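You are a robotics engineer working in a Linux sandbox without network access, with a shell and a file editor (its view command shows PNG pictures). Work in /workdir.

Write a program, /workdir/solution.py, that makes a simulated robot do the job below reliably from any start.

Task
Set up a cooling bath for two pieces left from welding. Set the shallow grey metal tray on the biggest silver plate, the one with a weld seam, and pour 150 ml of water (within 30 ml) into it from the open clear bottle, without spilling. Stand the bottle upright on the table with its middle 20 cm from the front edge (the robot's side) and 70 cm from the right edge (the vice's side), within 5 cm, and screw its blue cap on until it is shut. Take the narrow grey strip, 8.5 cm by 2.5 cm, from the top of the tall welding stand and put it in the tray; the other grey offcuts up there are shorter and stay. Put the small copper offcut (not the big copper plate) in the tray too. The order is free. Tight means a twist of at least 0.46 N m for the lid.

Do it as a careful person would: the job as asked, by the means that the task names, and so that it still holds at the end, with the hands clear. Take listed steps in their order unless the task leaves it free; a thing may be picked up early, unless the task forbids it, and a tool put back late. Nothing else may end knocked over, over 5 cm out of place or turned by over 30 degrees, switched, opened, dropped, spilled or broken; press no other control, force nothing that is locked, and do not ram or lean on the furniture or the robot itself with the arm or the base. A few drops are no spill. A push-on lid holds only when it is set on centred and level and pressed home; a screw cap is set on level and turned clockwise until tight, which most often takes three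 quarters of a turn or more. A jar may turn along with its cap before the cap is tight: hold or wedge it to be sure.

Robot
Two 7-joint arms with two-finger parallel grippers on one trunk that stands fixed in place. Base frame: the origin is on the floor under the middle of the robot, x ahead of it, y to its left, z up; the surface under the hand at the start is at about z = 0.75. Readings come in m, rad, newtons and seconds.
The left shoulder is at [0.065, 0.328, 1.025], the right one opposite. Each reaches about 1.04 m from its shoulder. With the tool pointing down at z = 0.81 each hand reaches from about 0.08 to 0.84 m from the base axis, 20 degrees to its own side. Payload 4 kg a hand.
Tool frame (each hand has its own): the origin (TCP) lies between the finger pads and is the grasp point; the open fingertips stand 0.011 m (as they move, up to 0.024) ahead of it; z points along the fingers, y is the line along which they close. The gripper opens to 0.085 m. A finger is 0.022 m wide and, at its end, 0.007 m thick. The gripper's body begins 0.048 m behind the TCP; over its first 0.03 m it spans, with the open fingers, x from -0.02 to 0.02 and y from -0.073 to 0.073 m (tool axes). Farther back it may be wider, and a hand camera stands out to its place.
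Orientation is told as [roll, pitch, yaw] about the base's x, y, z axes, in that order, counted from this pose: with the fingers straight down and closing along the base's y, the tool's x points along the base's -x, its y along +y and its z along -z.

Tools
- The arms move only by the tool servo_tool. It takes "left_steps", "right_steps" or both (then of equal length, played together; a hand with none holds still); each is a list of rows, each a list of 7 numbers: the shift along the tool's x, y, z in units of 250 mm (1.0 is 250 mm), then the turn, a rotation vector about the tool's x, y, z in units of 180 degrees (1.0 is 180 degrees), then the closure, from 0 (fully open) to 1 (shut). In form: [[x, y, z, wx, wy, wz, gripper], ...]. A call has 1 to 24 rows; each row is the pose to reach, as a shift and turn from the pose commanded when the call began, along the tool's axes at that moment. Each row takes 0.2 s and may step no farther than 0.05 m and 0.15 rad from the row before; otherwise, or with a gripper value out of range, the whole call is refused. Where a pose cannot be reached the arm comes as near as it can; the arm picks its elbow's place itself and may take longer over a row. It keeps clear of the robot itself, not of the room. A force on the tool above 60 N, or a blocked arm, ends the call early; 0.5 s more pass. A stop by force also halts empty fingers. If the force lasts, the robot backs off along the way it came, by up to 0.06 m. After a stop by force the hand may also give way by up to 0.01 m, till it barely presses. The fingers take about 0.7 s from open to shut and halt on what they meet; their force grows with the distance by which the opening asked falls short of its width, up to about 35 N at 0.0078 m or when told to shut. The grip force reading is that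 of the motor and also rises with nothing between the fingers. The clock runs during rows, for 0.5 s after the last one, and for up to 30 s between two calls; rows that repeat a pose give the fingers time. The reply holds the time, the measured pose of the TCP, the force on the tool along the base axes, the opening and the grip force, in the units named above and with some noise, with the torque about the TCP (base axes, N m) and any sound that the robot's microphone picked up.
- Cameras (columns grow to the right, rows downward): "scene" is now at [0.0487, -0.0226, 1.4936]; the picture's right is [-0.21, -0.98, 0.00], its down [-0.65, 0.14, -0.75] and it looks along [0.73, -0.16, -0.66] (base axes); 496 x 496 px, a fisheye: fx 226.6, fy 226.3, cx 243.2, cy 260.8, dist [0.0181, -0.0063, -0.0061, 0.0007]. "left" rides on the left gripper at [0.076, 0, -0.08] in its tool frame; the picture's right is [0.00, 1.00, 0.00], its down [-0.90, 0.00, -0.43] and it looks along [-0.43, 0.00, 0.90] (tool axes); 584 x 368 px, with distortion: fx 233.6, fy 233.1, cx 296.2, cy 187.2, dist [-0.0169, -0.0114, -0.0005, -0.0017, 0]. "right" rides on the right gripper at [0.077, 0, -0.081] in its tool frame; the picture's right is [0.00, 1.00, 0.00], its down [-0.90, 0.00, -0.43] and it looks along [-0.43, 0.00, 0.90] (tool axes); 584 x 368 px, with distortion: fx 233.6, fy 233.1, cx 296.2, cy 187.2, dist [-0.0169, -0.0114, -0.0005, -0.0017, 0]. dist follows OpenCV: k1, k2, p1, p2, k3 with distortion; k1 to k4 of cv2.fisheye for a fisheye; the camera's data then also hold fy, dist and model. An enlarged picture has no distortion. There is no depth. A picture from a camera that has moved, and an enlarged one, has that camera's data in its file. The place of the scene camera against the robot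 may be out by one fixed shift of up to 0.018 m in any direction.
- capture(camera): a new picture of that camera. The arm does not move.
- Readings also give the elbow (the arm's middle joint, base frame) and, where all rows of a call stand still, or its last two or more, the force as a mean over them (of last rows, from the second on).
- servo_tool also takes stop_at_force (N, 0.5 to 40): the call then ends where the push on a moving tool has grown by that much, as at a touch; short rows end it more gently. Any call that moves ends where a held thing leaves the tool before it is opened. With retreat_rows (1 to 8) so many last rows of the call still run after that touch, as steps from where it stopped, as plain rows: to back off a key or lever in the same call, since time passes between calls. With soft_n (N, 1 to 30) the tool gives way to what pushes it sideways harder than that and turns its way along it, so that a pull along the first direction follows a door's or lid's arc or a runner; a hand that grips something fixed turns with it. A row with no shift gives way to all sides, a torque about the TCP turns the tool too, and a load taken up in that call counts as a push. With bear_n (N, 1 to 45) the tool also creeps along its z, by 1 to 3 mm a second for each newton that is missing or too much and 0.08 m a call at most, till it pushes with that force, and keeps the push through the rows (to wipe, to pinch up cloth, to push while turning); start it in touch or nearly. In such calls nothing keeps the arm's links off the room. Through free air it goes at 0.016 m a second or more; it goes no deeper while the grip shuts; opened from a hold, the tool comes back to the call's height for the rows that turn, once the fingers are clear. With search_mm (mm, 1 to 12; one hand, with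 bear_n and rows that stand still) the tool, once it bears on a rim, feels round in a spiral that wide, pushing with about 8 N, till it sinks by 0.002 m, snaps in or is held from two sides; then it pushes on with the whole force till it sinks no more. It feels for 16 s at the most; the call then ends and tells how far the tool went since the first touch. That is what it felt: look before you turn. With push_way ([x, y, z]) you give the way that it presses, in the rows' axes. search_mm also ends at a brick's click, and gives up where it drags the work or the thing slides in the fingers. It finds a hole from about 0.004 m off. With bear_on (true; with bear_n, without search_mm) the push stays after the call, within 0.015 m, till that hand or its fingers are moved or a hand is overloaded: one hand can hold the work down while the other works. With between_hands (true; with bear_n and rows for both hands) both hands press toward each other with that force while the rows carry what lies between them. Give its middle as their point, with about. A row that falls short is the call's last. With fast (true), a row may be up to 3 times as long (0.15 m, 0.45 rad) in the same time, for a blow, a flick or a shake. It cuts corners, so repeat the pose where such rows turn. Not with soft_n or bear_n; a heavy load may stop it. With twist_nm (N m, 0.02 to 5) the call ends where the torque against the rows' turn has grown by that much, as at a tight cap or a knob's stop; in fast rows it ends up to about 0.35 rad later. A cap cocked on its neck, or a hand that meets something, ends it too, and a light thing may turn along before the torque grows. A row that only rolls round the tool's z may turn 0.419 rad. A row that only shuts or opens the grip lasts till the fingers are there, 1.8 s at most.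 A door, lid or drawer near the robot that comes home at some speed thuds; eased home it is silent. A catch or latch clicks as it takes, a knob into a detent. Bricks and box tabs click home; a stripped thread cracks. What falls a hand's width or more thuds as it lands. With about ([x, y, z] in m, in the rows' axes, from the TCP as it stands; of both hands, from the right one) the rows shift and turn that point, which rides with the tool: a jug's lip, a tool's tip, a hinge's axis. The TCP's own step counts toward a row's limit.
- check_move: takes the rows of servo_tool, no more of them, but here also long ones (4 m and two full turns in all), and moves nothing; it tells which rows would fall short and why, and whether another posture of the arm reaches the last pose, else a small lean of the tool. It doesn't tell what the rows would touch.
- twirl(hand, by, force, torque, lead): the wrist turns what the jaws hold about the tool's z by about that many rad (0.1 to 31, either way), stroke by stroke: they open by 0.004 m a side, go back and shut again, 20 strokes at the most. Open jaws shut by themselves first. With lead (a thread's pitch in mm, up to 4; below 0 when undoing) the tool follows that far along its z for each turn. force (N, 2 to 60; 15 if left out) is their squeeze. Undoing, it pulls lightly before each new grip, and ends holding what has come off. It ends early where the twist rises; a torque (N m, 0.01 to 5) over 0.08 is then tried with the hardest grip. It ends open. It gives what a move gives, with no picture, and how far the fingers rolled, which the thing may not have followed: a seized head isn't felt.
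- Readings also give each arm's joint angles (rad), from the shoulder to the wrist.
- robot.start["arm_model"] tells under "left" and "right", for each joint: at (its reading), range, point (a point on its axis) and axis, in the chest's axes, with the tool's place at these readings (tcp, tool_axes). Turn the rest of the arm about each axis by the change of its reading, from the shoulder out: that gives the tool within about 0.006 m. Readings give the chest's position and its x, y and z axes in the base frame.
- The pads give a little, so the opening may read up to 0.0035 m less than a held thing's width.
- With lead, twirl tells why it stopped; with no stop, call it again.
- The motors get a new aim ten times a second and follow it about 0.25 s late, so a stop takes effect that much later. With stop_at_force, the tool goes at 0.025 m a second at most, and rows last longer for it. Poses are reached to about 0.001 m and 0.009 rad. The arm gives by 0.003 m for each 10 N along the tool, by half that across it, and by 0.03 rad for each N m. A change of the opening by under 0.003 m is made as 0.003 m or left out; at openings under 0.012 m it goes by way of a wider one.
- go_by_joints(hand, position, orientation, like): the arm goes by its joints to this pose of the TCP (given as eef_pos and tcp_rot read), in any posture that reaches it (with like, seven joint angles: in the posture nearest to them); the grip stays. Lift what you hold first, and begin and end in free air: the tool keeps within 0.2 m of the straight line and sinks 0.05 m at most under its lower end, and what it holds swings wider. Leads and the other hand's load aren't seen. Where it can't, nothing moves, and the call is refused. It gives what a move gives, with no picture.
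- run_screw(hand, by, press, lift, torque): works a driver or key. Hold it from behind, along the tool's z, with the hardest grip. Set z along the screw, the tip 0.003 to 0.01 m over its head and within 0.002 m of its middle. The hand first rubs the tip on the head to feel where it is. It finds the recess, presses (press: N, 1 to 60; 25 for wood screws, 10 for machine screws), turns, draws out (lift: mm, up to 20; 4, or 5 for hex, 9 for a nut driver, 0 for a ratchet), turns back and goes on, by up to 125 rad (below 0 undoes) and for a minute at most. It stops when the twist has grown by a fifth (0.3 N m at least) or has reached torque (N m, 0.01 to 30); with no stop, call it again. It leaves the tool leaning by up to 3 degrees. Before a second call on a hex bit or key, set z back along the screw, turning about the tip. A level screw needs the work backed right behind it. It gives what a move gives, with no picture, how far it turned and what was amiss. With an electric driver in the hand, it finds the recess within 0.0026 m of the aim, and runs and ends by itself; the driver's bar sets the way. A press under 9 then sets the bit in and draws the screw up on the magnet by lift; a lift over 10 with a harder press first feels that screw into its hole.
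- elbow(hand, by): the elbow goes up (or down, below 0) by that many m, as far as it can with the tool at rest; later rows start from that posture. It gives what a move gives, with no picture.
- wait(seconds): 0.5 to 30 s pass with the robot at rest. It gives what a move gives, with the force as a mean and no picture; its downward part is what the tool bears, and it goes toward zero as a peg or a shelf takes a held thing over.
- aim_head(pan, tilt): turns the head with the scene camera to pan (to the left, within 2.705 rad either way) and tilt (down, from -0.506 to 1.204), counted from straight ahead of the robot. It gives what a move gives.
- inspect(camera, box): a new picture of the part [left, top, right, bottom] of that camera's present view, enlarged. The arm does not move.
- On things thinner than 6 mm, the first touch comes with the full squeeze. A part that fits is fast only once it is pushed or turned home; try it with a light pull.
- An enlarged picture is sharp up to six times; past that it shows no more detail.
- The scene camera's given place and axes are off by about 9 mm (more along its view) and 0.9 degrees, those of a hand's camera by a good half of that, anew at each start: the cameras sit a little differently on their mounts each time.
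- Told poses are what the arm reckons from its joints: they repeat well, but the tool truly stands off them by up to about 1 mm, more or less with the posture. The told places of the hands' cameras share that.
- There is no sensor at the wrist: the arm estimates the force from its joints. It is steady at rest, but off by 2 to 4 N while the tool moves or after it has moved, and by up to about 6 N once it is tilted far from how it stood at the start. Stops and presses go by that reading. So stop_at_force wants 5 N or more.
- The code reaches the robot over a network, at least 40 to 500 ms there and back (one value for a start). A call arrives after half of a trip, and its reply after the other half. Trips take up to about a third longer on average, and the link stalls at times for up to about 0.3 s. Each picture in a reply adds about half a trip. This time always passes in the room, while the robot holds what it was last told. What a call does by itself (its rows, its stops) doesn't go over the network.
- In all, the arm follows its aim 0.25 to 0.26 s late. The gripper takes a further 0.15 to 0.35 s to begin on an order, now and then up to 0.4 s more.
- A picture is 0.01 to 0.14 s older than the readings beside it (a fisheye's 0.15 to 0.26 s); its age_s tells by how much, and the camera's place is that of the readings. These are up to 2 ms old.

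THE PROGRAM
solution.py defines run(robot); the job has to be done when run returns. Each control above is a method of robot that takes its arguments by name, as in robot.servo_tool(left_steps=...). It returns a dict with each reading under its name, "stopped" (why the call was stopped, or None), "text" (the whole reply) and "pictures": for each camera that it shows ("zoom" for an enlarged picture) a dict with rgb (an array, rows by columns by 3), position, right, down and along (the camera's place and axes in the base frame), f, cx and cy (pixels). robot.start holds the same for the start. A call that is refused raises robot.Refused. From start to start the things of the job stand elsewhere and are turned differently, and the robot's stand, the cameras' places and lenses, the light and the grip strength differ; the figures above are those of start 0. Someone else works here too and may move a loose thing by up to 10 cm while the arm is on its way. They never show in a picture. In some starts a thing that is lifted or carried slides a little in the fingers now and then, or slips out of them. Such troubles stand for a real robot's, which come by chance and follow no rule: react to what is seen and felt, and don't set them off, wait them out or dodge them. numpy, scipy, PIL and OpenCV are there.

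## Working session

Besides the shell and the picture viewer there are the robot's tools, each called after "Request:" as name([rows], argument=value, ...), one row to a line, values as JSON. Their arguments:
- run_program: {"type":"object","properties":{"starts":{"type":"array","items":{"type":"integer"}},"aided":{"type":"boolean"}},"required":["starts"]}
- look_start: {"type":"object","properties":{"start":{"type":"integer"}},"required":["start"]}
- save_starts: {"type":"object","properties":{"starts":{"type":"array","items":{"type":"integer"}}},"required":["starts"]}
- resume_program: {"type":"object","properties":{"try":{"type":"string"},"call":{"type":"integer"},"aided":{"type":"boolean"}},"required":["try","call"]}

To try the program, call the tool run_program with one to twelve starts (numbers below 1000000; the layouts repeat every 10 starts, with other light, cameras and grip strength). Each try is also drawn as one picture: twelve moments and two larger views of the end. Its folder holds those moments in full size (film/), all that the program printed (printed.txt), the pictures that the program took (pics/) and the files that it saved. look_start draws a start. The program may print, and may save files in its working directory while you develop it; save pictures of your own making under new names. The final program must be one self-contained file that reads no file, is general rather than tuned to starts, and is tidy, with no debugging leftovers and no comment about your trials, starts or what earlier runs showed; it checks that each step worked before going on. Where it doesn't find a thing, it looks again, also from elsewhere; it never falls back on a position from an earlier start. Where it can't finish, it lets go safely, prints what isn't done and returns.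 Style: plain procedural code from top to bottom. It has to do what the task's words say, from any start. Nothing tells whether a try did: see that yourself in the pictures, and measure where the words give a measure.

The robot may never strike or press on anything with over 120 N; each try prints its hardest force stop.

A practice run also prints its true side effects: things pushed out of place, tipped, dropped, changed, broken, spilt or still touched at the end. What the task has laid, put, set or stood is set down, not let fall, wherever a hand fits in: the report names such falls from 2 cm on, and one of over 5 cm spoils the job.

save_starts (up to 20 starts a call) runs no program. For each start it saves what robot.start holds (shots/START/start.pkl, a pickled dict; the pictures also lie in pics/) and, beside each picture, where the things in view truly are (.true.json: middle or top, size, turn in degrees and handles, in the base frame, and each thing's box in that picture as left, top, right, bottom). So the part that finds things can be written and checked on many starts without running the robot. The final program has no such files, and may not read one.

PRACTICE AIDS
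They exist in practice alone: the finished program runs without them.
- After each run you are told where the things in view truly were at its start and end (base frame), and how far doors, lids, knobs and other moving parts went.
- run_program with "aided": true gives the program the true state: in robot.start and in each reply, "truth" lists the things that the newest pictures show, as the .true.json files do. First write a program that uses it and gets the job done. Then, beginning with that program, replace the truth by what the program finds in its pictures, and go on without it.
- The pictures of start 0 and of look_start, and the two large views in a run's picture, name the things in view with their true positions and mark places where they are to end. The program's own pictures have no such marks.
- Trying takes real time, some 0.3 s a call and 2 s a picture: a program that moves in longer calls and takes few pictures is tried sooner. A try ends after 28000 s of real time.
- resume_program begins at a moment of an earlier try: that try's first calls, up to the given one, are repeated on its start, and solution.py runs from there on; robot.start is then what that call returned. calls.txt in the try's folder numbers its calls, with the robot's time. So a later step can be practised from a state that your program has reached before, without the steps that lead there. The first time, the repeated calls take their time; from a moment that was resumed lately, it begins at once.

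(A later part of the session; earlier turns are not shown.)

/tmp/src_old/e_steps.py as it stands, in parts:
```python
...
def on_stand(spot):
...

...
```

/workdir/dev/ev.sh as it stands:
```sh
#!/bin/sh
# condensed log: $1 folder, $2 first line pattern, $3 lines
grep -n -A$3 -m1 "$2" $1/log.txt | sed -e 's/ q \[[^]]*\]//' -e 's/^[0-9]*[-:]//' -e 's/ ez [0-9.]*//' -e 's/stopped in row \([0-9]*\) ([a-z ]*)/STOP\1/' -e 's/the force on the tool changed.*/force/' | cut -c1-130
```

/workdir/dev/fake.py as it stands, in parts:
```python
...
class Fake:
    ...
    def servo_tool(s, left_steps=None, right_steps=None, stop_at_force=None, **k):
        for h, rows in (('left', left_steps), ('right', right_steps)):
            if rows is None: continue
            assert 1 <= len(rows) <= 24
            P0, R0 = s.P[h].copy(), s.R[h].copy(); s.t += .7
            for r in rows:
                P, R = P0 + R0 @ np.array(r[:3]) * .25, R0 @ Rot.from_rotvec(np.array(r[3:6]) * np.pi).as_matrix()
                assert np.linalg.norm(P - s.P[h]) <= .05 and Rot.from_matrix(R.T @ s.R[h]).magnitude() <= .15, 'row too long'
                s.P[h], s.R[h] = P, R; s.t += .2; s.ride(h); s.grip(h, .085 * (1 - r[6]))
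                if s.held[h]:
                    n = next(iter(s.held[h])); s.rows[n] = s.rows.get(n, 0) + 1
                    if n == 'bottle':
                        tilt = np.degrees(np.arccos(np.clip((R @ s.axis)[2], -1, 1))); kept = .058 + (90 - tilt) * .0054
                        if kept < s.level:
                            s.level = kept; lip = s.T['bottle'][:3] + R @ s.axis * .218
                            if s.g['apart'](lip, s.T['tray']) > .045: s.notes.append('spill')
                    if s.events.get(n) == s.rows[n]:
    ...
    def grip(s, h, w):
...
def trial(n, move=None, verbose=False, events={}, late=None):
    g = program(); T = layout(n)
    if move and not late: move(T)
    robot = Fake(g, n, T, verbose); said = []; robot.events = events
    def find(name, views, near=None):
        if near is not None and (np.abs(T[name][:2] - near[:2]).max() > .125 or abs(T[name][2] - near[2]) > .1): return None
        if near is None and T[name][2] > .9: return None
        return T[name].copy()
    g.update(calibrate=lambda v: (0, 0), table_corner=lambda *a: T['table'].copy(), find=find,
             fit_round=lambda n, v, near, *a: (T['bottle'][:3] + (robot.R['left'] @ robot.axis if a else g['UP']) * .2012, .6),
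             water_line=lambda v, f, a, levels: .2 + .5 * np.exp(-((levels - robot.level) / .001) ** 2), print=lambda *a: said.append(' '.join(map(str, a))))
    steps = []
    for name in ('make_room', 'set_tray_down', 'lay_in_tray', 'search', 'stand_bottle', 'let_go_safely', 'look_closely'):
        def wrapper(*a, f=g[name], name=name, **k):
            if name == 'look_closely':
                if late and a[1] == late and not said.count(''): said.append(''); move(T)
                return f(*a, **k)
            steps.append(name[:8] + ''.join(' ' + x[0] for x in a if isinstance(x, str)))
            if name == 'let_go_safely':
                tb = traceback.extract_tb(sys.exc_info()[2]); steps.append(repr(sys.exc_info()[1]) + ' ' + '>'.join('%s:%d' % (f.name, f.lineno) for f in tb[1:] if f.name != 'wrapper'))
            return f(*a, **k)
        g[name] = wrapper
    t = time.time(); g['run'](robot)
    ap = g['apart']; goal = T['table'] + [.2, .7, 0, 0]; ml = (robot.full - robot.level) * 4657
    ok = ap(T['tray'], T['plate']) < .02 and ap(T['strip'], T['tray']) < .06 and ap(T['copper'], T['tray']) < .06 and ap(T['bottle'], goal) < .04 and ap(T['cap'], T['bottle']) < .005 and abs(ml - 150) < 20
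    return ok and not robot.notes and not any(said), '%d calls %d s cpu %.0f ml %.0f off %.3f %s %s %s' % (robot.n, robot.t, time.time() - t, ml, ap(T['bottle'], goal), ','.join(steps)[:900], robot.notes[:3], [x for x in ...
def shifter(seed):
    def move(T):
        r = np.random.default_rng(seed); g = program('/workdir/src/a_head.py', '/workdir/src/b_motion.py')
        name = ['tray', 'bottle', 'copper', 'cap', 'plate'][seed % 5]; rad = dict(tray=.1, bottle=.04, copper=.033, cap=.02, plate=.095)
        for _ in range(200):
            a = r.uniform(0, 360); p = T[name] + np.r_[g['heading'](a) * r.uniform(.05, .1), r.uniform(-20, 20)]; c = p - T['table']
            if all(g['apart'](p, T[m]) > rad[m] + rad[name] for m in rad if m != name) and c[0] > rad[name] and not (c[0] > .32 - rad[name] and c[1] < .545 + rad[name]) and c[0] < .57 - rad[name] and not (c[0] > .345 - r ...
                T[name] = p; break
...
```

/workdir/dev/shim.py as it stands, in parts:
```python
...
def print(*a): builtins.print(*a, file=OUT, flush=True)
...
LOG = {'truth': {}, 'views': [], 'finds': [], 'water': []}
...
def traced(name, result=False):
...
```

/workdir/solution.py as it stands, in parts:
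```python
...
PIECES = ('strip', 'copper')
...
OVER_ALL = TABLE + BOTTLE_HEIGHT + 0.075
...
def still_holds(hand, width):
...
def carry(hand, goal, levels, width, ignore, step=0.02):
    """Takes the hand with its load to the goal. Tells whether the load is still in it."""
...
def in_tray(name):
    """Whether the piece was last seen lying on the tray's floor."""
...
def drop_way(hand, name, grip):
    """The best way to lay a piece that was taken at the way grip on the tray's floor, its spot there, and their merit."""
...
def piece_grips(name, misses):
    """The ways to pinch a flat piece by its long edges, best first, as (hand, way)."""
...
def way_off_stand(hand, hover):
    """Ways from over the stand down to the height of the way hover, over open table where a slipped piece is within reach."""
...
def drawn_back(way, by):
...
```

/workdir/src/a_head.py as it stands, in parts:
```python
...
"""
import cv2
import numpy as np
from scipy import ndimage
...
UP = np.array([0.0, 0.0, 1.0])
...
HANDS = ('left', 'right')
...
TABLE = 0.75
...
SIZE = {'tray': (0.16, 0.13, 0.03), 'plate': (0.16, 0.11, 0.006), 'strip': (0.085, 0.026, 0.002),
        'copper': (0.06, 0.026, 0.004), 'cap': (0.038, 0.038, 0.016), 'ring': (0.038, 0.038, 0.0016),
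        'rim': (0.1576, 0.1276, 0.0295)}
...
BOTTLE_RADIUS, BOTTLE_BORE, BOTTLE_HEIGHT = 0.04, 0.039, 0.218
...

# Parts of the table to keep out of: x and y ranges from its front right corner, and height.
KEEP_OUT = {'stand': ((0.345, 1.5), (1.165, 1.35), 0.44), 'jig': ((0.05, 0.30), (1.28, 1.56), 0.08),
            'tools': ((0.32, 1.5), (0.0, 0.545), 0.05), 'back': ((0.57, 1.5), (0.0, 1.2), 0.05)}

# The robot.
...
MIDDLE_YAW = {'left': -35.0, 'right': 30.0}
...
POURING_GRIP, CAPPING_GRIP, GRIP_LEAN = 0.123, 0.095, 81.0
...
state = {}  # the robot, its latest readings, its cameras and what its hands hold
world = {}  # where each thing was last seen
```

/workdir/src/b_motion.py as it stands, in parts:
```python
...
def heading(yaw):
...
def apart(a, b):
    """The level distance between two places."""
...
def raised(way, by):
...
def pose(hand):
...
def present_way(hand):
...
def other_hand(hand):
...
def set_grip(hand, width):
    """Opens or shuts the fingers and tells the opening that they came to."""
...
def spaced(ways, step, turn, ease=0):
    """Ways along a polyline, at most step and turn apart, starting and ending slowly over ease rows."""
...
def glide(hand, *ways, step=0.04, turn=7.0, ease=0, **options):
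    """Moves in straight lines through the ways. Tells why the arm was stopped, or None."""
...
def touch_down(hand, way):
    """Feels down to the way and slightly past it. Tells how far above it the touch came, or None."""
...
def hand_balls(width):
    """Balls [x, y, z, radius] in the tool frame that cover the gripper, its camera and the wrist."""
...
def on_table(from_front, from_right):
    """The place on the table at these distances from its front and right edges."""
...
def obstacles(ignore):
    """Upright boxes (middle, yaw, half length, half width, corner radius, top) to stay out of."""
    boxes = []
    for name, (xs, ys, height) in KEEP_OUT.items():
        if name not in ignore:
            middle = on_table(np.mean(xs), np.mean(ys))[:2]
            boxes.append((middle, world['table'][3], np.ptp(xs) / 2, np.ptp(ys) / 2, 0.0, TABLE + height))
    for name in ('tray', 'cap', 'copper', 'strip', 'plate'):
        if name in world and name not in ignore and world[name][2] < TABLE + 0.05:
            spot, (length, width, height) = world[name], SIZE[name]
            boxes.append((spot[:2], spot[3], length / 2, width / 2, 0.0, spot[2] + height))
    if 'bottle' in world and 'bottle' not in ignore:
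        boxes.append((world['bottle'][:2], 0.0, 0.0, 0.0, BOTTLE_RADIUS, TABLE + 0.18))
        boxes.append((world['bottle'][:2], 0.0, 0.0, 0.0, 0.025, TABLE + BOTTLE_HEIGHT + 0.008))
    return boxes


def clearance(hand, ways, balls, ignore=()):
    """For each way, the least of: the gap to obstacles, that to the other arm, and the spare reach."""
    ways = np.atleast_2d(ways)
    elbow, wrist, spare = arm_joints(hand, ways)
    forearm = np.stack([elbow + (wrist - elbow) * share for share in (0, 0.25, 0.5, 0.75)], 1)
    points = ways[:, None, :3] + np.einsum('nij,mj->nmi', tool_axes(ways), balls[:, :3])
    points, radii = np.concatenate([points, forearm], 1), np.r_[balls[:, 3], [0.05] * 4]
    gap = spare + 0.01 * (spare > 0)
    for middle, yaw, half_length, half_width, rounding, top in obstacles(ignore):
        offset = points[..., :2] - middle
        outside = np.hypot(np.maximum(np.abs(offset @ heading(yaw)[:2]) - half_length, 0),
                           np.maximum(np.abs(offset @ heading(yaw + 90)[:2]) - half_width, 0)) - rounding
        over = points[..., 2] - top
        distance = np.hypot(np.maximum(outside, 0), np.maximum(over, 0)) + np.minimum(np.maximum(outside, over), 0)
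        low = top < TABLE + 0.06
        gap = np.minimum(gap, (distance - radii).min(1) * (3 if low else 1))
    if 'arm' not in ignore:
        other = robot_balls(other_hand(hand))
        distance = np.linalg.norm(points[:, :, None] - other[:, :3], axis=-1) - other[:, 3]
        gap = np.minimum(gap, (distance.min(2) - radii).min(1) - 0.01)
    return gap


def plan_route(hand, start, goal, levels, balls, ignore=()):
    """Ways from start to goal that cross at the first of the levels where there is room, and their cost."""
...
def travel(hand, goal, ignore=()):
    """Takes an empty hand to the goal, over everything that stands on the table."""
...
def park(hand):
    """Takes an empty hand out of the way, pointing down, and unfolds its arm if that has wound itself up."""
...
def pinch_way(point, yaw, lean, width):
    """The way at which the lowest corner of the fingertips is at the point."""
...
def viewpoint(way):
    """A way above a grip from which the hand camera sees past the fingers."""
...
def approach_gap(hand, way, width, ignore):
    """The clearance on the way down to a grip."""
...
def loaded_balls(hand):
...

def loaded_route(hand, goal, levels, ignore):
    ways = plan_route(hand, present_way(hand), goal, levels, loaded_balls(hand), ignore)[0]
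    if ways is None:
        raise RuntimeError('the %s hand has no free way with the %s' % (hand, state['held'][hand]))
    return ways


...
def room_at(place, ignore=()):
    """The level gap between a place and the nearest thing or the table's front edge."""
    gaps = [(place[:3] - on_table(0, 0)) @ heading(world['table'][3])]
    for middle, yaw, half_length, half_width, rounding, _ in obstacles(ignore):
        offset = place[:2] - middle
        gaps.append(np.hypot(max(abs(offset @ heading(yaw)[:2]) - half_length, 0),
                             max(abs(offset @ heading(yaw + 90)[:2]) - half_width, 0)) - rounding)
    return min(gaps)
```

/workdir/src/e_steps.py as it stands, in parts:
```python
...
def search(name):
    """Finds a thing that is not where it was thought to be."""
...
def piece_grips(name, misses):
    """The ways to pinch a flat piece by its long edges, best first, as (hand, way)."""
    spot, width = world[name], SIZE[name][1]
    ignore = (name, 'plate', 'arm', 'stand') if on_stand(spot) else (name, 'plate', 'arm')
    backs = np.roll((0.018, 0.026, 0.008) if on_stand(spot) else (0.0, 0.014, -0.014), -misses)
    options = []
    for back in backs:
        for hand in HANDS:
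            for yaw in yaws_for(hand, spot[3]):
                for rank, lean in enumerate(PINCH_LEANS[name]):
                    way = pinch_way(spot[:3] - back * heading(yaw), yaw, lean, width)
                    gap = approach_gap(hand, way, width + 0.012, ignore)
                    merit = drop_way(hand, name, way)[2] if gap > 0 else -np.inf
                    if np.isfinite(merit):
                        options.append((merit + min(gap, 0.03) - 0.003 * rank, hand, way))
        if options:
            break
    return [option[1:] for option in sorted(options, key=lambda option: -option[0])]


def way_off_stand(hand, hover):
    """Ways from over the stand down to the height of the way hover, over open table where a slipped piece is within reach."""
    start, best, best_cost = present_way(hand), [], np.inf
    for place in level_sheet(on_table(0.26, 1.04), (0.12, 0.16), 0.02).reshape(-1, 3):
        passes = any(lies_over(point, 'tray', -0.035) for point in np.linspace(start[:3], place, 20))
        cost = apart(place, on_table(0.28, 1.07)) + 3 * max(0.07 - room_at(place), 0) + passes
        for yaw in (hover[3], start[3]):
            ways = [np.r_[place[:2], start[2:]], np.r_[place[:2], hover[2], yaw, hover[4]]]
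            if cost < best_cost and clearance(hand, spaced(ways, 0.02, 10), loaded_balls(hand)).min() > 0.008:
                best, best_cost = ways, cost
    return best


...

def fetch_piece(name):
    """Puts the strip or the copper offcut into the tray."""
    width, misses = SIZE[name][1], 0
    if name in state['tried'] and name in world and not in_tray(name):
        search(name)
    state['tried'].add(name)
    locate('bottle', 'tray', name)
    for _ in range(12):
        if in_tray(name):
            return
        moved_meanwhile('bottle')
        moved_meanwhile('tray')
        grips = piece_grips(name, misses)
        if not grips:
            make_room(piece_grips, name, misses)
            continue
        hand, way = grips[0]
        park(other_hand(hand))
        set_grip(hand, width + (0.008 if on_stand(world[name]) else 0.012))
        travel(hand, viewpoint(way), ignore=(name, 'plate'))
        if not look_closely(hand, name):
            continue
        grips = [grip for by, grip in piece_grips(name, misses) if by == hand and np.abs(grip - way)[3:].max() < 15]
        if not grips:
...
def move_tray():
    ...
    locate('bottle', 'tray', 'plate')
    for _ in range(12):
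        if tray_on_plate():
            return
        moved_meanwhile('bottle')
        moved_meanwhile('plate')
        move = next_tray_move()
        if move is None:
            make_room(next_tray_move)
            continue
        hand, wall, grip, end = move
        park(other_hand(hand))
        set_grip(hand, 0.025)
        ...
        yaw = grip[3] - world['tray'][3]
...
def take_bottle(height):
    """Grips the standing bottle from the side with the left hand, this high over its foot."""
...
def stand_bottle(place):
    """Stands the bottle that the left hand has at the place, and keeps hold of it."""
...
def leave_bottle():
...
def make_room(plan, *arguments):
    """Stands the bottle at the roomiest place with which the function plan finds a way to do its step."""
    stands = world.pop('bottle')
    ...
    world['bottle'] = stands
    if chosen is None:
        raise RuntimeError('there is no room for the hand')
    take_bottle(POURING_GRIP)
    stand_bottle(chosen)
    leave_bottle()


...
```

View /tmp/m.png

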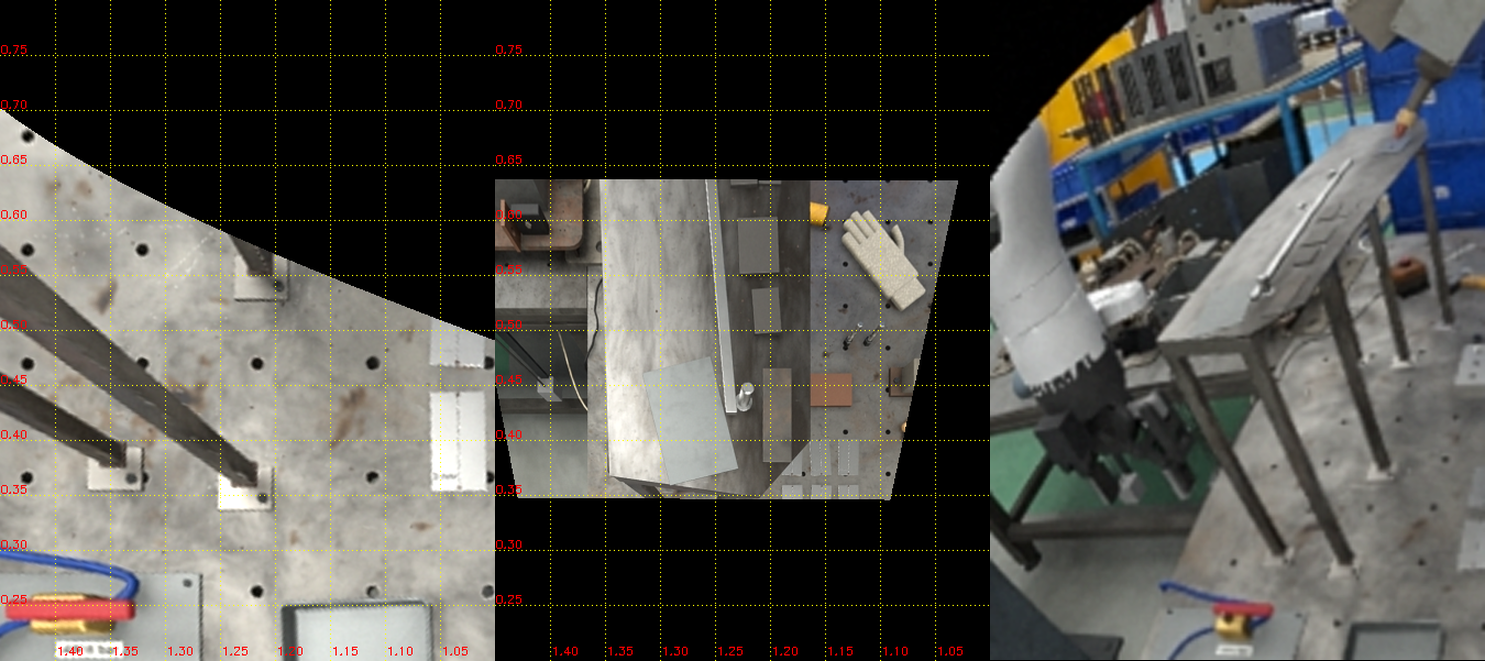

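```bash
cd /workdir; cp -r src /tmp/src_v1; export OMP_NUM_THREADS=1; python - <<'EOF'
def sub(p,a,b):
    s=open(p).read(); assert s.count(a)==1,(p,a,s.count(a)); open(p,'w').write(s.replace(a,b))
sub('src/a_head.py','''# Parts of the table to keep out of: x and y ranges from its front right corner, and height.
KEEP_OUT = {'stand': ((0.345, 1.5), (1.165, 1.35), 0.44), 'jig': ((0.05, 0.30), (1.28, 1.56), 0.08),
            'tools': ((0.32, 1.5), (0.0, 0.545), 0.05), 'back': ((0.57, 1.5), (0.0, 1.2), 0.05)}
''','''# What is fixed to the table or stays on it: ranges of x, y and z from the table's front right corner.
STAND_PARTS = {'stand top': ((0.345, 1.5), (1.165, 1.35), (0.36, 0.44)),
               'front legs': ((0.345, 0.40), (1.205, 1.35), (0.0, 0.44)),
               'back legs': ((0.535, 1.5), (1.19, 1.35), (0.0, 0.44))}
KEEP_OUT = {'stand': ((0.345, 1.5), (1.165, 1.35), (0.0, 0.44)), 'jig': ((0.05, 0.30), (1.28, 1.56), (0.0, 0.08)),
            'tools': ((0.32, 1.5), (0.0, 0.545), (0.0, 0.05)), 'back': ((0.57, 1.5), (0.0, 1.2), (0.0, 0.05)), **STAND_PARTS}
OPEN_TABLE = (0.28, 1.07)
''')
sub('src/b_motion.py','''    """Upright boxes (middle, yaw, half length, half width, corner radius, top) to stay out of."""
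    boxes = []
    for name, (xs, ys, height) in KEEP_OUT.items():
        if name not in ignore:
            middle = on_table(np.mean(xs), np.mean(ys))[:2]
            boxes.append((middle, world['table'][3], np.ptp(xs) / 2, np.ptp(ys) / 2, 0.0, TABLE + height))
''','''    """Upright boxes (middle, yaw, half length, half width, corner radius, bottom, top) to stay out of."""
    boxes = []
    for name, (xs, ys, zs) in KEEP_OUT.items():
        if name not in ignore:
            middle = on_table(np.mean(xs), np.mean(ys))[:2]
            boxes.append((middle, world['table'][3], np.ptp(xs) / 2, np.ptp(ys) / 2, 0.0, TABLE + zs[0], TABLE + zs[1]))
''')
sub('src/b_motion.py',"width / 2, 0.0, spot[2] + height))","width / 2, 0.0, TABLE, spot[2] + height))")
sub('src/b_motion.py',"BOTTLE_RADIUS, TABLE + 0.18))","BOTTLE_RADIUS, TABLE, TABLE + 0.18))")
sub('src/b_motion.py',"0.025, TABLE + BOTTLE_HEIGHT + 0.008))","0.025, TABLE, TABLE + BOTTLE_HEIGHT + 0.008))")
sub('src/b_motion.py',"rounding, top in obstacles(ignore):","rounding, bottom, top in obstacles(ignore):")
sub('src/b_motion.py',"        over = points[..., 2] - top\n","        over = np.maximum(points[..., 2] - top, bottom - points[..., 2])\n")
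sub('src/b_motion.py',"rounding, _ in obstacles(ignore):","rounding, *_ in obstacles(ignore):")
sub('src/b_motion.py','''def loaded_route(hand, goal, levels, ignore):
    ways = plan_route(hand, present_way(hand), goal, levels, loaded_balls(hand), ignore)[0]
    if ways is None:
        raise RuntimeError('the %s hand has no free way with the %s' % (hand, state['held'][hand]))
    return ways
''','''def way_out(hand, ignore):
    """The nearest way, level with the present one, at which the hand and its load stand clear."""
    here, directions = present_way(hand), np.array([[*heading(yaw), 0, 0] for yaw in range(0, 360, 30)])
    for far in np.arange(0, 0.07, 0.02):
        gaps = clearance(hand, here + far * directions, loaded_balls(hand), ignore)
        if gaps.max() > 0.2 * far:
            return here + far * directions[gaps.argmax()]
    return here


def loaded_route(hand, goal, levels, ignore):
    start = way_out(hand, ignore)
    ways = plan_route(hand, start, goal, levels, loaded_balls(hand), ignore)[0]
    if ways is None:
        raise RuntimeError('the %s hand has no free way with the %s' % (hand, state['held'][hand]))
    return [start, *ways]
''')
E='src/e_steps.py'
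sub(E,"(name, 'plate', 'arm', 'stand') if on_stand(spot)","(name, 'plate', 'arm', 'stand', *STAND_PARTS) if on_stand(spot)")
sub(E,"apart(place, on_table(0.28, 1.07))","apart(place, on_table(*OPEN_TABLE))")
sub(E,'''def fetch_piece(name):
''','''def drag_move(name):
    """The best way to draw a piece into the open under the shut fingertips, as (hand, first way, last way), or None."""
    spot, (length, _, height), ignore = world[name], SIZE[name], (name, 'plate', 'arm')
    towards = on_table(*OPEN_TABLE) - spot[:3]
    bearing = np.degrees(np.arctan2(towards[1], towards[0]))
    shifts = [far * heading(bearing + turn) for far in (0.07, 0.12) for turn in (-45, 0, 45)]
    shifts = [shift for shift in shifts if all(room_at(spot[:3] + share * shift, (name, 'stand', 'stand top')) > 0.015
                                               for share in (0.33, 0.67, 1))]
    best, best_merit = None, -np.inf
    for hand, along, turn, lean in product(HANDS, (-0.35, 0, 0.35), range(-160, 161, 20), (30, 45, 60)):
        point = spot[:3] + along * length * heading(spot[3]) + height * UP
        first = pinch_way(point, MIDDLE_YAW[hand] + turn, lean, 0.0)
        for shift in shifts if clearance(hand, first, hand_balls(0.0), (*ignore, 'stand'))[0] > 0.005 else []:
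            last = first + np.r_[shift, 0, 0]
            ways = spaced([raised(last, 0.02), raised(first, 0.02), first, last], 0.02, 10)
            gap = min(clearance(hand, ways, hand_balls(0.0), (*ignore, 'stand')).min(), approach_gap(hand, last, 0.0, ignore))
            merit = min(gap, 0.025) + 0.3 * min(room_at(spot[:3] + shift, ignore), 0.08) - 0.0001 * lean
            if gap > 0.005 and merit > best_merit:
                best, best_merit = (hand, first, last), merit
    return best


def drag_out(name):
    """Draws a piece that lies where there is no room to pinch it into the open, and finds it there."""
    move = None if on_stand(world[name]) else drag_move(name)
    if move is None:
        raise RuntimeError('there is no room for the hand')
    hand, first, last = move
    park(other_hand(hand))
    set_grip(hand, 0)
    travel(hand, viewpoint(last), ignore=(name, 'plate'))
    glide(hand, raised(last, 0.02), step=0.02)
    if not glide(hand, raised(first, 0.02), step=0.005, stop_at_force=12) and touch_down(hand, first) is not None:
        here = present_way(hand)
        glide(hand, here + last - first, step=0.007, ease=2, bear_n=7, push_way=(-pose(hand)[1][2]).tolist())
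        world[name] = world[name] + np.r_[(present_way(hand) - here)[:2], 0, 0]
    glide(hand, raised(present_way(hand), 0.02), raised(last, 0.02), viewpoint(last), step=0.01)
    search(name)


def fetch_piece(name):
''')
sub(E,'''            make_room(piece_grips, name, misses)
''','''            if not make_room(piece_grips, name, misses):
                drag_out(name)
''')
sub(E,'''            make_room(next_tray_move)
''','''            if not make_room(next_tray_move):
                raise RuntimeError('there is no room for the hand')
''')
sub(E,'''    """Stands the bottle at the roomiest place with which the function plan finds a way to do its step."""''',
'''    """Stands the bottle at the roomiest place with which the function plan finds a way. Tells whether there is one."""''')
sub(E,'''    if chosen is None:
        raise RuntimeError('there is no room for the hand')
    take_bottle(POURING_GRIP)
    stand_bottle(chosen)
    leave_bottle()
''','''    if chosen is not None:
        take_bottle(POURING_GRIP)
        stand_bottle(chosen)
        leave_bottle()
    return chosen is not None
''')
sub('src/a_head.py','import cv2\n','from itertools import product\n\nimport cv2\n')
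# the stand-in robot drags a piece that it bears on
sub('dev/fake.py',"                s.P[h], s.R[h] = P, R; s.t += .2;","""                if 'push_way' in k:
                    for m in ('strip', 'copper'):
                        if s.g['apart'](s.P[h], s.T[m]) < .06: s.T[m] = s.T[m] + np.r_[(P - s.P[h])[:2], 0, 0]
                s.P[h], s.R[h] = P, R; s.t += .2;""")
sub('dev/fake.py',"('make_room', 'set_tray_down',","('drag_out', 'make_room', 'set_tray_down',")
EOF
time python dev/fallen.py "[1,6,11,16,17,21,24,27,30,32,38,43,48,49,57,59,63,68,69,74,76,81,82,90,94,96,97,98]"
```

```text
6 x0.41 y1.26 yaw66  ['Not done: putting the strip in the tray (there is no room for the hand).']3
16 x0.41 y1.26 yaw3  ['Not done: putting the strip in the tray (there is no room for the hand).']3
21 x0.35 y1.24 yaw127  ['Not done: putting the strip in the tray (there is no room for the hand).']3
49 x0.37 y1.23 yaw70  ['Not done: putting the strip in the tray (there is no room for the hand).']3
63 x0.38 y1.31 yaw35  ['Not done: putting the strip in the tray (there is no room for the hand).']3
bad 5 of 28
real	1m6.651s
user	2m8.773s
sys	0m0.762s
```

```bash
cd /workdir; export OMP_NUM_THREADS=1; cat > dev/test_place.py <<'EOF'


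_lay = lay_in_tray
PLACE = {}
traced('drag_out'); traced('drag_move', True)
def lay_in_tray(hand, name):
    if PLACE.get('done'): return _lay(hand, name)
    PLACE['done'] = True; r = PLACE['rng']; grip = present_way(hand); was = world[name].copy()
    glide(hand, raised(grip, 0.05), step=0.01, ease=2)
    hover = raised(drop_way(hand, name, grip)[0], 0.039)
    glide(hand, *way_off_stand(hand, hover), step=0.03, turn=6.0, ease=3)
    if not still_holds(hand, 0.026): return False
    for _ in range(3000):
        x, y, yaw = r.uniform(.27, .49), r.uniform(1.12, 1.25), r.uniform(-20, 110)
        bed = np.r_[on_table(x, y), yaw]; turn = Rotation.from_euler('z', yaw - grip[3], degrees=True)
        way = np.r_[bed[:3] + turn.apply(grip[:3] - was[:3]) + 0.006 * UP, yaw, grip[4]]
        out = raised(drawn_back(way, 0.13), 0.035); ways = spaced([out, raised(way, 0.035), way], .01, 10)
        balls = np.vstack([hand_balls(0.036), state['load'][hand]])
        if clearance(hand, ways, balls, ('stand', 'strip')).min() < 0.006 or clearance(hand, out, balls, ('strip',))[0] < 0.01: continue
        world[name] = bed
        if not piece_grips(name, 0): break
    else: builtins.print('no place'); world[name] = was; return False
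    builtins.print('placed at %.2f %.2f %d' % (x, y, yaw)); world[name] = was
    if carry(hand, out, [out[2], OVER_ALL], 0.026, (*PIECES, 'plate')):
        glide(hand, raised(way, 0.035), way, step=0.01); set_grip(hand, 0.036); glide(hand, raised(way, 0.035), out, step=0.01)
    return False
_fetch = fetch_piece
def fetch_piece(name):
    if name == 'copper' and in_tray('strip'): raise SystemExit
    _fetch(name); builtins.print('fetched', name, np.round(LOG['truth'][name]['centre'], 3), state['now']['clock'])
_run2 = run
def run(robot):
    PLACE.clear(); PLACE['rng'] = np.random.default_rng(int(robot.start['pictures']['scene']['rgb'].sum()))
    try: _run2(robot)
    except SystemExit: pass
def pour(): raise SystemExit
EOF
cat src/*.py dev/shim.py dev/test_place.py > solution.py; python -m py_compile solution.py; python dev/fake.py | tail -1
```

```text
bad 0 of 10
```

Request:
run_program(starts=[60,61,64,62], aided=true)

```text
start 60: the program ran to its end; ended at 223 s after 93 calls; force stops 0; side effects: none; picture: runs/027_start60/film.png
truly, at the start (base frame, m): sample tray middle [0.374, 0.015, 0.765], turned -153.0 degrees; welded sample plate middle [0.542, -0.24, 0.753], turned -111.0 degrees; water bottle middle [0.356, -0.188, 0.859], turned 102.0 degrees; welding table middle [0.947, -0.126, 0.375], turned -90.0 degrees; run-off strip middle [0.622, 0.297, 1.161], turned -90.0 degrees; copper offcut middle [0.233, -0.048, 0.752], turned -21.0 degrees; stainless shim middle [0.617, 0.375, 1.161], turned -76.0 degrees; air valve middle [0.44, 0.441, 0.814], turned to 0.0 degrees (shut 0.0, open 90.0); steel offcut middle [0.715, 0.307, 1.162], turned -86.0 degrees; lid middle [0.42, -0.32, 0.758], turned -90.0 degrees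; jig lever middle [0.33, 0.551, 0.819], turned to 0.0 degrees (shut 0.0, open 90.0); steel offcut middle [0.775, 0.314, 1.161], turned -88.0 degrees; scouring pad middle [0.56, -0.39, 0.761]
truly, at the end (base frame, m): sample tray middle [0.374, 0.015, 0.765], turned -153.0 degrees; welded sample plate middle [0.542, -0.24, 0.753], turned -111.0 degrees; water bottle middle [0.356, -0.188, 0.859], turned 102.0 degrees; welding table middle [0.947, -0.126, 0.375], turned -90.0 degrees; run-off strip middle [0.364, 0.034, 0.755], turned -61.0 degrees; copper offcut middle [0.233, -0.048, 0.752], turned -21.0 degrees; 3 mm test coupon middle [0.6, -0.005, 0.751], turned -88.0 degrees; 3 mm test coupon middle [0.6, 0.065, 0.751], turned -93.0 degrees; 3 mm test coupon middle [0.598, 0.123, 0.751], turned -101.0 degrees; lid middle [0.42, -0.32, 0.758], turned -90.0 degrees; marker pen middle [0.54, -0.57, 0.759], turned -75.0 degrees; 1.5 mm test coupon middle [0.715, -0.005, 0.751], turned -91.0 degrees; 1.5 mm test coupon middle [0.715, 0.065, 0.751], turned -87.0 degrees; scouring pad middle [0.56, -0.39, 0.761]; 1.5 mm test coupon middle [0.715, 0.135, 0.751], turned -92.0 degrees; steel block middle [0.66, -0.39, 0.775], turned -85.0 degrees
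truly, parts that move: air valve turns from 0 (shut) to 90 (open) degrees: 0 at the start, 0 to 0 on the way, 0 at the end; jig lever turns from 0 (shut) to 90 (open) degrees: 0 at the start, 0 to 0 on the way, 0 at the end; vice screw handle turns from 0 (shut) to 2448 (open) degrees: 0 at the start, 0 to 0 on the way, 0 at the end; vice jaw slides from 0 (shut) to 34 (open) mm: 0 at the start, 0 to 0 on the way, 0 at the end
placed at 0.45 1.21 70
fetched strip [0.364 0.034 0.755] 222.5

start 61: the program ran to its end; ended at 144 s after 73 calls; force stops 0; side effects: none; picture: runs/027_start61/film.png
truly, at the start (base frame, m): sample tray middle [0.331, 0.083, 0.765], turned 64.0 degrees; welded sample plate middle [0.695, -0.24, 0.753], turned 89.0 degrees; water bottle middle [0.39, -0.207, 0.859], turned -127.0 degrees; welding table middle [0.997, -0.126, 0.375], turned -90.0 degrees; run-off strip middle [0.672, 0.297, 1.161], turned -90.0 degrees; copper offcut middle [0.282, -0.067, 0.752], turned -12.0 degrees; stainless shim middle [0.667, 0.375, 1.161], turned -76.0 degrees; air valve middle [0.49, 0.441, 0.814], turned to 0.0 degrees (shut 0.0, open 90.0); jig lever middle [0.38, 0.551, 0.819], turned to 0.0 degrees (shut 0.0, open 90.0); lid middle [0.47, -0.32, 0.758], turned -90.0 degrees; steel offcut middle [0.765, 0.307, 1.162], turned -86.0 degrees; scouring pad middle [0.61, -0.39, 0.761]
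truly, at the end (base frame, m): sample tray middle [0.331, 0.083, 0.765], turned 64.0 degrees; welded sample plate middle [0.695, -0.24, 0.753], turned 89.0 degrees; water bottle middle [0.39, -0.207, 0.859], turned -127.0 degrees; welding table middle [0.997, -0.126, 0.375], turned -90.0 degrees; run-off strip middle [0.314, 0.09, 0.755], turned 154.0 degrees; copper offcut middle [0.282, -0.067, 0.752], turned -12.0 degrees; 3 mm test coupon middle [0.65, 0.065, 0.751], turned -93.0 degrees; 3 mm test coupon middle [0.65, 0.135, 0.751], turned -89.0 degrees; 3 mm test coupon middle [0.65, -0.005, 0.751], turned -88.0 degrees; lid middle [0.47, -0.32, 0.758], turned -90.0 degrees; marker pen middle [0.59, -0.57, 0.759], turned -75.0 degrees; air valve middle [0.49, 0.441, 0.814], turned to 0.0 degrees (shut 0.0, open 90.0); scouring pad middle [0.61, -0.39, 0.761]
truly, parts that move: air valve turns from 0 (shut) to 90 (open) degrees: 0 at the start, 0 to 0 on the way, 0 at the end; jig lever turns from 0 (shut) to 90 (open) degrees: 0 at the start, 0 to 0 on the way, 0 at the end; vice screw handle turns from 0 (shut) to 2448 (open) degrees: 0 at the start, 0 to 0 on the way, 0 at the end; vice jaw slides from 0 (shut) to 34 (open) mm: 0 at the start, 0 to 0 on the way, 0 at the end
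fetched strip [0.314 0.09  0.755] 143.2

start 64: the program ran to its end; ended at 216 s after 93 calls; force stops 0; side effects: none; picture: runs/027_start64/film.png
truly, at the start (base frame, m): sample tray middle [0.271, 0.131, 0.765], turned 52.0 degrees; welded sample plate middle [0.673, -0.181, 0.753], turned 100.0 degrees; water bottle middle [0.243, -0.073, 0.859], turned 21.0 degrees; welding table middle [0.947, -0.126, 0.375], turned -90.0 degrees; run-off strip middle [0.622, 0.297, 1.161], turned -90.0 degrees; copper offcut middle [0.357, -0.322, 0.752], turned 9.0 degrees; stainless shim middle [0.617, 0.375, 1.161], turned -76.0 degrees; air valve middle [0.44, 0.441, 0.814], turned to 0.0 degrees (shut 0.0, open 90.0); steel offcut middle [0.715, 0.307, 1.162], turned -86.0 degrees; lid middle [0.42, -0.32, 0.758], turned -90.0 degrees; jig lever middle [0.33, 0.551, 0.819], turned to 0.0 degrees (shut 0.0, open 90.0); steel offcut middle [0.775, 0.314, 1.161], turned -88.0 degrees; scouring pad middle [0.56, -0.39, 0.761]
truly, at the end (base frame, m): sample tray middle [0.271, 0.131, 0.765], turned 51.0 degrees; welded sample plate middle [0.673, -0.181, 0.753], turned 100.0 degrees; water bottle middle [0.243, -0.073, 0.859], turned 21.0 degrees; welding table middle [0.947, -0.126, 0.375], turned -90.0 degrees; run-off strip middle [0.255, 0.143, 0.755], turned -41.0 degrees; copper offcut middle [0.357, -0.322, 0.752], turned 9.0 degrees; 3 mm test coupon middle [0.595, 0.117, 0.751], turned -97.0 degrees; air valve middle [0.44, 0.441, 0.814], turned to 0.0 degrees (shut 0.0, open 90.0); 3 mm test coupon middle [0.6, 0.064, 0.751], turned -94.0 degrees; marker pen middle [0.54, -0.57, 0.759], turned -75.0 degrees; lid middle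 [0.42, -0.32, 0.758], turned -90.0 degrees; 3 mm test coupon middle [0.6, -0.005, 0.751], turned -88.0 degrees; scouring pad middle [0.56, -0.39, 0.761]; jig lever middle [0.33, 0.551, 0.819], turned to 0.0 degrees (shut 0.0, open 90.0); steel block middle [0.66, -0.39, 0.775], turned -85.0 degrees
truly, parts that move: air valve turns from 0 (shut) to 90 (open) degrees: 0 at the start, 0 to 0 on the way, 0 at the end; jig lever turns from 0 (shut) to 90 (open) degrees: 0 at the start, 0 to 0 on the way, 0 at the end; vice screw handle turns from 0 (shut) to 2448 (open) degrees: 0 at the start, 0 to 0 on the way, 0 at the end; vice jaw slides from 0 (shut) to 34 (open) mm: 0 at the start, 0 to 0 on the way, 0 at the end
placed at 0.48 1.13 22
fetched strip [0.255 0.143 0.755] 214.9

start 62: the program ran to its end; ended at 235 s after 96 calls; force stops 0; side effects: coupon was pushed out of place; picture: runs/027_start62/film.png
truly, at the start (base frame, m): sample tray middle [0.373, 0.271, 0.765], turned 2.0 degrees; welded sample plate middle [0.564, -0.179, 0.753], turned -3.0 degrees; water bottle middle [0.344, 0.033, 0.859], turned 4.0 degrees; welding table middle [0.947, -0.076, 0.375], turned -90.0 degrees; run-off strip middle [0.622, 0.347, 1.161], turned -90.0 degrees; copper offcut middle [0.319, -0.071, 0.752], turned -34.0 degrees; stainless shim middle [0.617, 0.425, 1.161], turned -76.0 degrees; steel offcut middle [0.715, 0.357, 1.162], turned -86.0 degrees; air valve middle [0.44, 0.491, 0.814], turned to 0.0 degrees (shut 0.0, open 90.0); lid middle [0.42, -0.27, 0.758], turned -90.0 degrees; steel offcut middle [0.775, 0.364, 1.161], turned -88.0 degrees; jig lever middle [0.33, 0.601, 0.819], turned to 0.0 degrees (shut 0.0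, open 90.0); scouring pad middle [0.56, -0.34, 0.761]; marker pen middle [0.54, -0.52, 0.759], turned -75.0 degrees
truly, at the end (base frame, m): sample tray middle [0.373, 0.271, 0.765], turned 2.0 degrees; welded sample plate middle [0.564, -0.179, 0.753], turned -3.0 degrees; water bottle middle [0.344, 0.033, 0.859], turned 4.0 degrees; welding table middle [0.947, -0.076, 0.375], turned -90.0 degrees; run-off strip middle [0.401, 0.275, 0.755], turned 2.0 degrees; copper offcut middle [0.319, -0.071, 0.752], turned -34.0 degrees; air valve middle [0.44, 0.491, 0.814], turned to 0.0 degrees (shut 0.0, open 90.0); 3 mm test coupon middle [0.591, 0.131, 0.751], turned -91.0 degrees; 3 mm test coupon middle [0.598, 0.081, 0.751], turned -91.0 degrees; 3 mm test coupon middle [0.6, 0.031, 0.751], turned -91.0 degrees; 1.5 mm test coupon middle [0.715, 0.185, 0.751], turned -92.0 degrees; 1.5 mm test coupon middle [0.715, 0.115, 0.751], turned -87.0 degrees; marker pen middle [0.54, -0.52, 0.759], turned -75.0 degrees; 1.5 mm test coupon middle [0.715, 0.045, 0.751], turned -91.0 degrees; lid middle [0.42, -0.27, 0.758], turned -90.0 degrees; scouring pad middle [0.56, -0.34, 0.761]
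truly, parts that move: air valve turns from 0 (shut) to 90 (open) degrees: 0 at the start, 0 to 0 on the way, 0 at the end; jig lever turns from 0 (shut) to 90 (open) degrees: 0 at the start, 0 to 0 on the way, 0 at the end; vice screw handle turns from 0 (shut) to 2448 (open) degrees: 0 at the start, 0 to 0 on the way, 0 at the end; vice jaw slides from 0 (shut) to 34 (open) mm: 0 at the start, 0 to 0 on the way, 0 at the end
placed at 0.43 1.16 69
fetched strip [0.401 0.275 0.755] 233.6
```

```bash
cd /workdir; for s in 60 62 64; do echo == $s; grep -n "truth.*strip" runs/027_start$s/log.txt | cut -c1-90; sh dev/ev.sh runs/027_start$s ">> drag_move" 16 | grep -v "^>>" | cut -c1-200; done; grep "<< drag_move" -A1 runs/027_start6*/log.txt | cut -c1-250
```

```text
== 60
43:   truth 109.5 strip [0.622, 0.295, 1.161] -89.0 0
45:   truth 111.9 strip [0.623, 0.296, 1.21] -89.0 0
47:   truth 117.5 strip [0.499, 0.19, 0.793] -61.0 0
49:   truth 120.7 strip [0.602, 0.185, 0.793] -18.0 0
51:   truth 124.9 strip [0.646, 0.306, 0.757] -19.0 0
53:   truth 126.3 strip [0.646, 0.306, 0.751] -19.0 0
78:   truth 174.4 strip [0.637, 0.191, 0.751] -19.0 0
80:   truth 177.0 strip [0.634, 0.187, 0.751] -19.0 0
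99:   truth 206.9 strip [0.636, 0.186, 0.751] -18.0 0
102:   truth 208.9 strip [0.636, 0.186, 0.789] -18.0 0
105:   truth 214.0 strip [0.366, 0.033, 0.793] -61.0 0
108:   truth 216.6 strip [0.365, 0.034, 0.768] -61.0 0
111:   truth 219.3 strip [0.365, 0.034, 0.755] -61.0 0
<< drag_move ('left', array([ 0.63217281,  0.26757462,  0.77730048, 65.        , 45.        ]), array([ 0.62041189,  0.14815234,  
58 154.7 servo l 1 [0.3594, 0.3998, 1.1405] [ 0.3 -0. ] w 0.0 Fz -0.5  
59 159.1 servo l 17 [0.6111, 0.1302, 0.8503] [65.1 45.3] w 0.0 Fz -2.4  
60 160.5 servo l 3 [0.6208, 0.149, 0.7976] [65.1 45.2] w 0.0 Fz -4.0  
61 166.1 servo l 24 [0.6325, 0.2668, 0.7962] [64.9 44.7] w 0.0 Fz -3.2  
62 169.6 servo l 17 [0.6326, 0.2669, 0.7767] [64.9 44.7] w 0.0 Fz -2.1 STOP14: force
<< touch_down -0.0006
   truth 174.4 strip [0.637, 0.191, 0.751] -19.0 0
63 174.4 servo l 20 [0.623, 0.1514, 0.7759] [64.9 45.8] w 0.0 Fz 8.2  
   truth 177.0 strip [0.634, 0.187, 0.751] -19.0 0
64 177.0 servo l 9 [0.6094, 0.1266, 0.8453] [64.5 43.9] w 0.0 Fz -5.0  
65 181.9 servo l 19 [0.3583, 0.3981, 1.1409] [0.3 0.4] w 0.0 Fz -1.0  
68 185.1 servo r 8 [0.4492, -0.2191, 1.0593] [10.2 20. ] w 0.0851 Fz 2.3  
== 62
44:   truth 112.7 strip [0.622, 0.348, 1.21] -90.0 1
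46:   truth 118.1 strip [0.542, 0.233, 0.793] -90.0 1
48:   truth 122.4 strip [0.583, 0.194, 0.791] -20.0 1
50:   truth 126.6 strip [0.627, 0.316, 0.757] -21.0 1
52:   truth 128.4 strip [0.627, 0.316, 0.751] -20.0 0
81:   truth 184.3 strip [0.602, 0.201, 0.751] -19.0 0
103:   truth 220.5 strip [0.602, 0.201, 0.79] -18.0 0
106:   truth 224.7 strip [0.4, 0.275, 0.793] 1.0 0
109:   truth 227.5 strip [0.401, 0.275, 0.768] 2.0 0
112:   truth 230.0 strip [0.401, 0.275, 0.755] 2.0 0
<< drag_move ('left', array([ 0.61266836,  0.28844692,  0.77896035, 25.        , 30.        ]), array([ 0.58742064,  0.17113301,  
61 165.3 servo l 1 [0.3599, 0.399, 1.1387] [-0.1  0. ] w 0.0 Fz 3.1  
62 169.0 servo l 14 [0.5699, 0.1621, 0.8542] [25.  29.9] w 0.0 Fz 3.2  
63 170.4 servo l 3 [0.5876, 0.1724, 0.7988] [25.  29.9] w 0.0 Fz 2.3  
64 176.0 servo l 24 [0.6119, 0.2881, 0.7986] [25. 30.] w 0.0 Fz 1.3  
65 179.5 servo l 18 [0.6123, 0.2879, 0.7786] [25.  30.2] w 0.0 Fz 4.7 STOP13: force
<< touch_down -0.0004
   truth 184.3 strip [0.602, 0.201, 0.751] -19.0 0
66 184.3 servo l 20 [0.5879, 0.1727, 0.778] [25.2 30.4] w 0.0 Fz 8.1  
67 187.0 servo l 9 [0.5686, 0.161, 0.8519] [25.  29.8] w 0.0 Fz 0.6  
68 190.8 servo l 14 [0.3611, 0.4002, 1.1399] [-0.2  0.1] w 0.0 Fz 0.3  
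71 195.2 servo l 9 [0.5596, 0.2312, 1.0587] [-35.   -0.7] w 0.0 Fz -1.4  
   find#13 strip [('s', 25), ('s', 26), ('l', 27), ('l', 28)] [0.6001, 0.2027, 0.75, 72.0] err mm [-0.9  1.7  0. ] yaw 0.0 cpu 0.9
== 64
44:   truth 109.7 strip [0.622, 0.295, 1.21] -90.0 0
46:   truth 115.3 strip [0.496, 0.198, 0.792] -38.0 0
48:   truth 117.9 strip [0.562, 0.181, 0.793] -67.0 0
50:   truth 122.0 strip [0.681, 0.231, 0.757] -67.0 0
52:   truth 123.4 strip [0.681, 0.231, 0.751] -67.0 0
77:   truth 166.0 strip [0.65, 0.171, 0.751] -67.0 0
79:   truth 168.5 strip [0.647, 0.169, 0.751] -67.0 0
98:   truth 199.2 strip [0.648, 0.167, 0.751] -70.0 0
101:   truth 201.1 strip [0.648, 0.168, 0.789] -70.0 0
104:   truth 206.7 strip [0.255, 0.144, 0.795] -41.0 0
107:   truth 209.3 strip [0.255, 0.144, 0.768] -41.0 1
110:   truth 211.9 strip [0.255, 0.143, 0.755] -41.0 0
<< drag_move ('left', array([ 0.65159404,  0.21818694,  0.77896035,  5.        , 30.        ]), array([ 0.61806074,  0.15674169,  
58 150.1 servo l 1 [0.3601, 0.3999, 1.1398] [-0.1 -0.2] w 0.0 Fz 0.5  
59 154.1 servo l 15 [0.5987, 0.1546, 0.854] [ 5.  30.3] w 0.0 Fz -0.3  
60 155.5 servo l 3 [0.6182, 0.1572, 0.7987] [ 5.  29.8] w 0.0 Fz 1.0  
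61 159.0 servo l 14 [0.6509, 0.218, 0.7992] [ 5.  29.8] w 0.0 Fz 0.6  
62 162.6 servo l 18 [0.6525, 0.2182, 0.7777] [ 5.  29.8] w 0.0 Fz 1.0 STOP14: force
<< touch_down -0.0013
   truth 166.0 strip [0.65, 0.171, 0.751] -67.0 0
63 166.0 servo l 13 [0.6205, 0.1585, 0.7774] [ 5.3 30.6] w 0.0 Fz 7.8  
   truth 168.5 strip [0.647, 0.169, 0.751] -67.0 0
64 168.5 servo l 9 [0.5956, 0.1538, 0.8492] [ 4.7 29.8] w 0.0 Fz 0.1  
65 172.4 servo l 15 [0.3623, 0.4005, 1.1402] [-0.1 -0.2] w 0.0 Fz 0.4  
68 176.8 servo l 13 [0.6084, 0.1991, 1.059] [-35.1  -0.3] w 0.0 Fz -0.1  
runs/027_start60/log.txt:<< drag_move ('left', array([ 0.63217281,  0.26757462,  0.77730048, 65.        , 45.        ]), array([ 0.62041189,  0.14815234,  0.77730048, 65.        , 45.        ]))
runs/027_start60/log.txt-58 154.7 servo l 1 [0.3594, 0.3998, 1.1405] [ 0.3 -0. ] w 0.0 Fz -0.5 q [-0.2, -0.0, 0.0, 1.6, -0.0, 1.6, 0.2] ez 1.446  
--
runs/027_start62/log.txt:<< drag_move ('left', array([ 0.61266836,  0.28844692,  0.77896035, 25.        , 30.        ]), array([ 0.58742064,  0.17113301,  0.77896035, 25.        , 30.        ]))
runs/027_start62/log.txt-61 165.3 servo l 1 [0.3599, 0.399, 1.1387] [-0.1  0. ] w 0.0 Fz 3.1 q [0.2, -0.0, 0.4, 1.6, 0.0, 1.6, 0.2] ez 1.4449  
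--
runs/027_start64/log.txt:<< drag_move ('left', array([ 0.65159404,  0.21818694,  0.77896035,  5.        , 30.        ]), array([ 0.61806074,  0.15674169,  0.77896035,  5.        , 30.        ]))
runs/027_start64/log.txt-58 150.1 servo l 1 [0.3601, 0.3999, 1.1398] [-0.1 -0.2] w 0.0 Fz 0.5 q [-0.0, -0.0, 0.2, 1.6, -0.0, 1.6, 0.2] ez 1.446  
```

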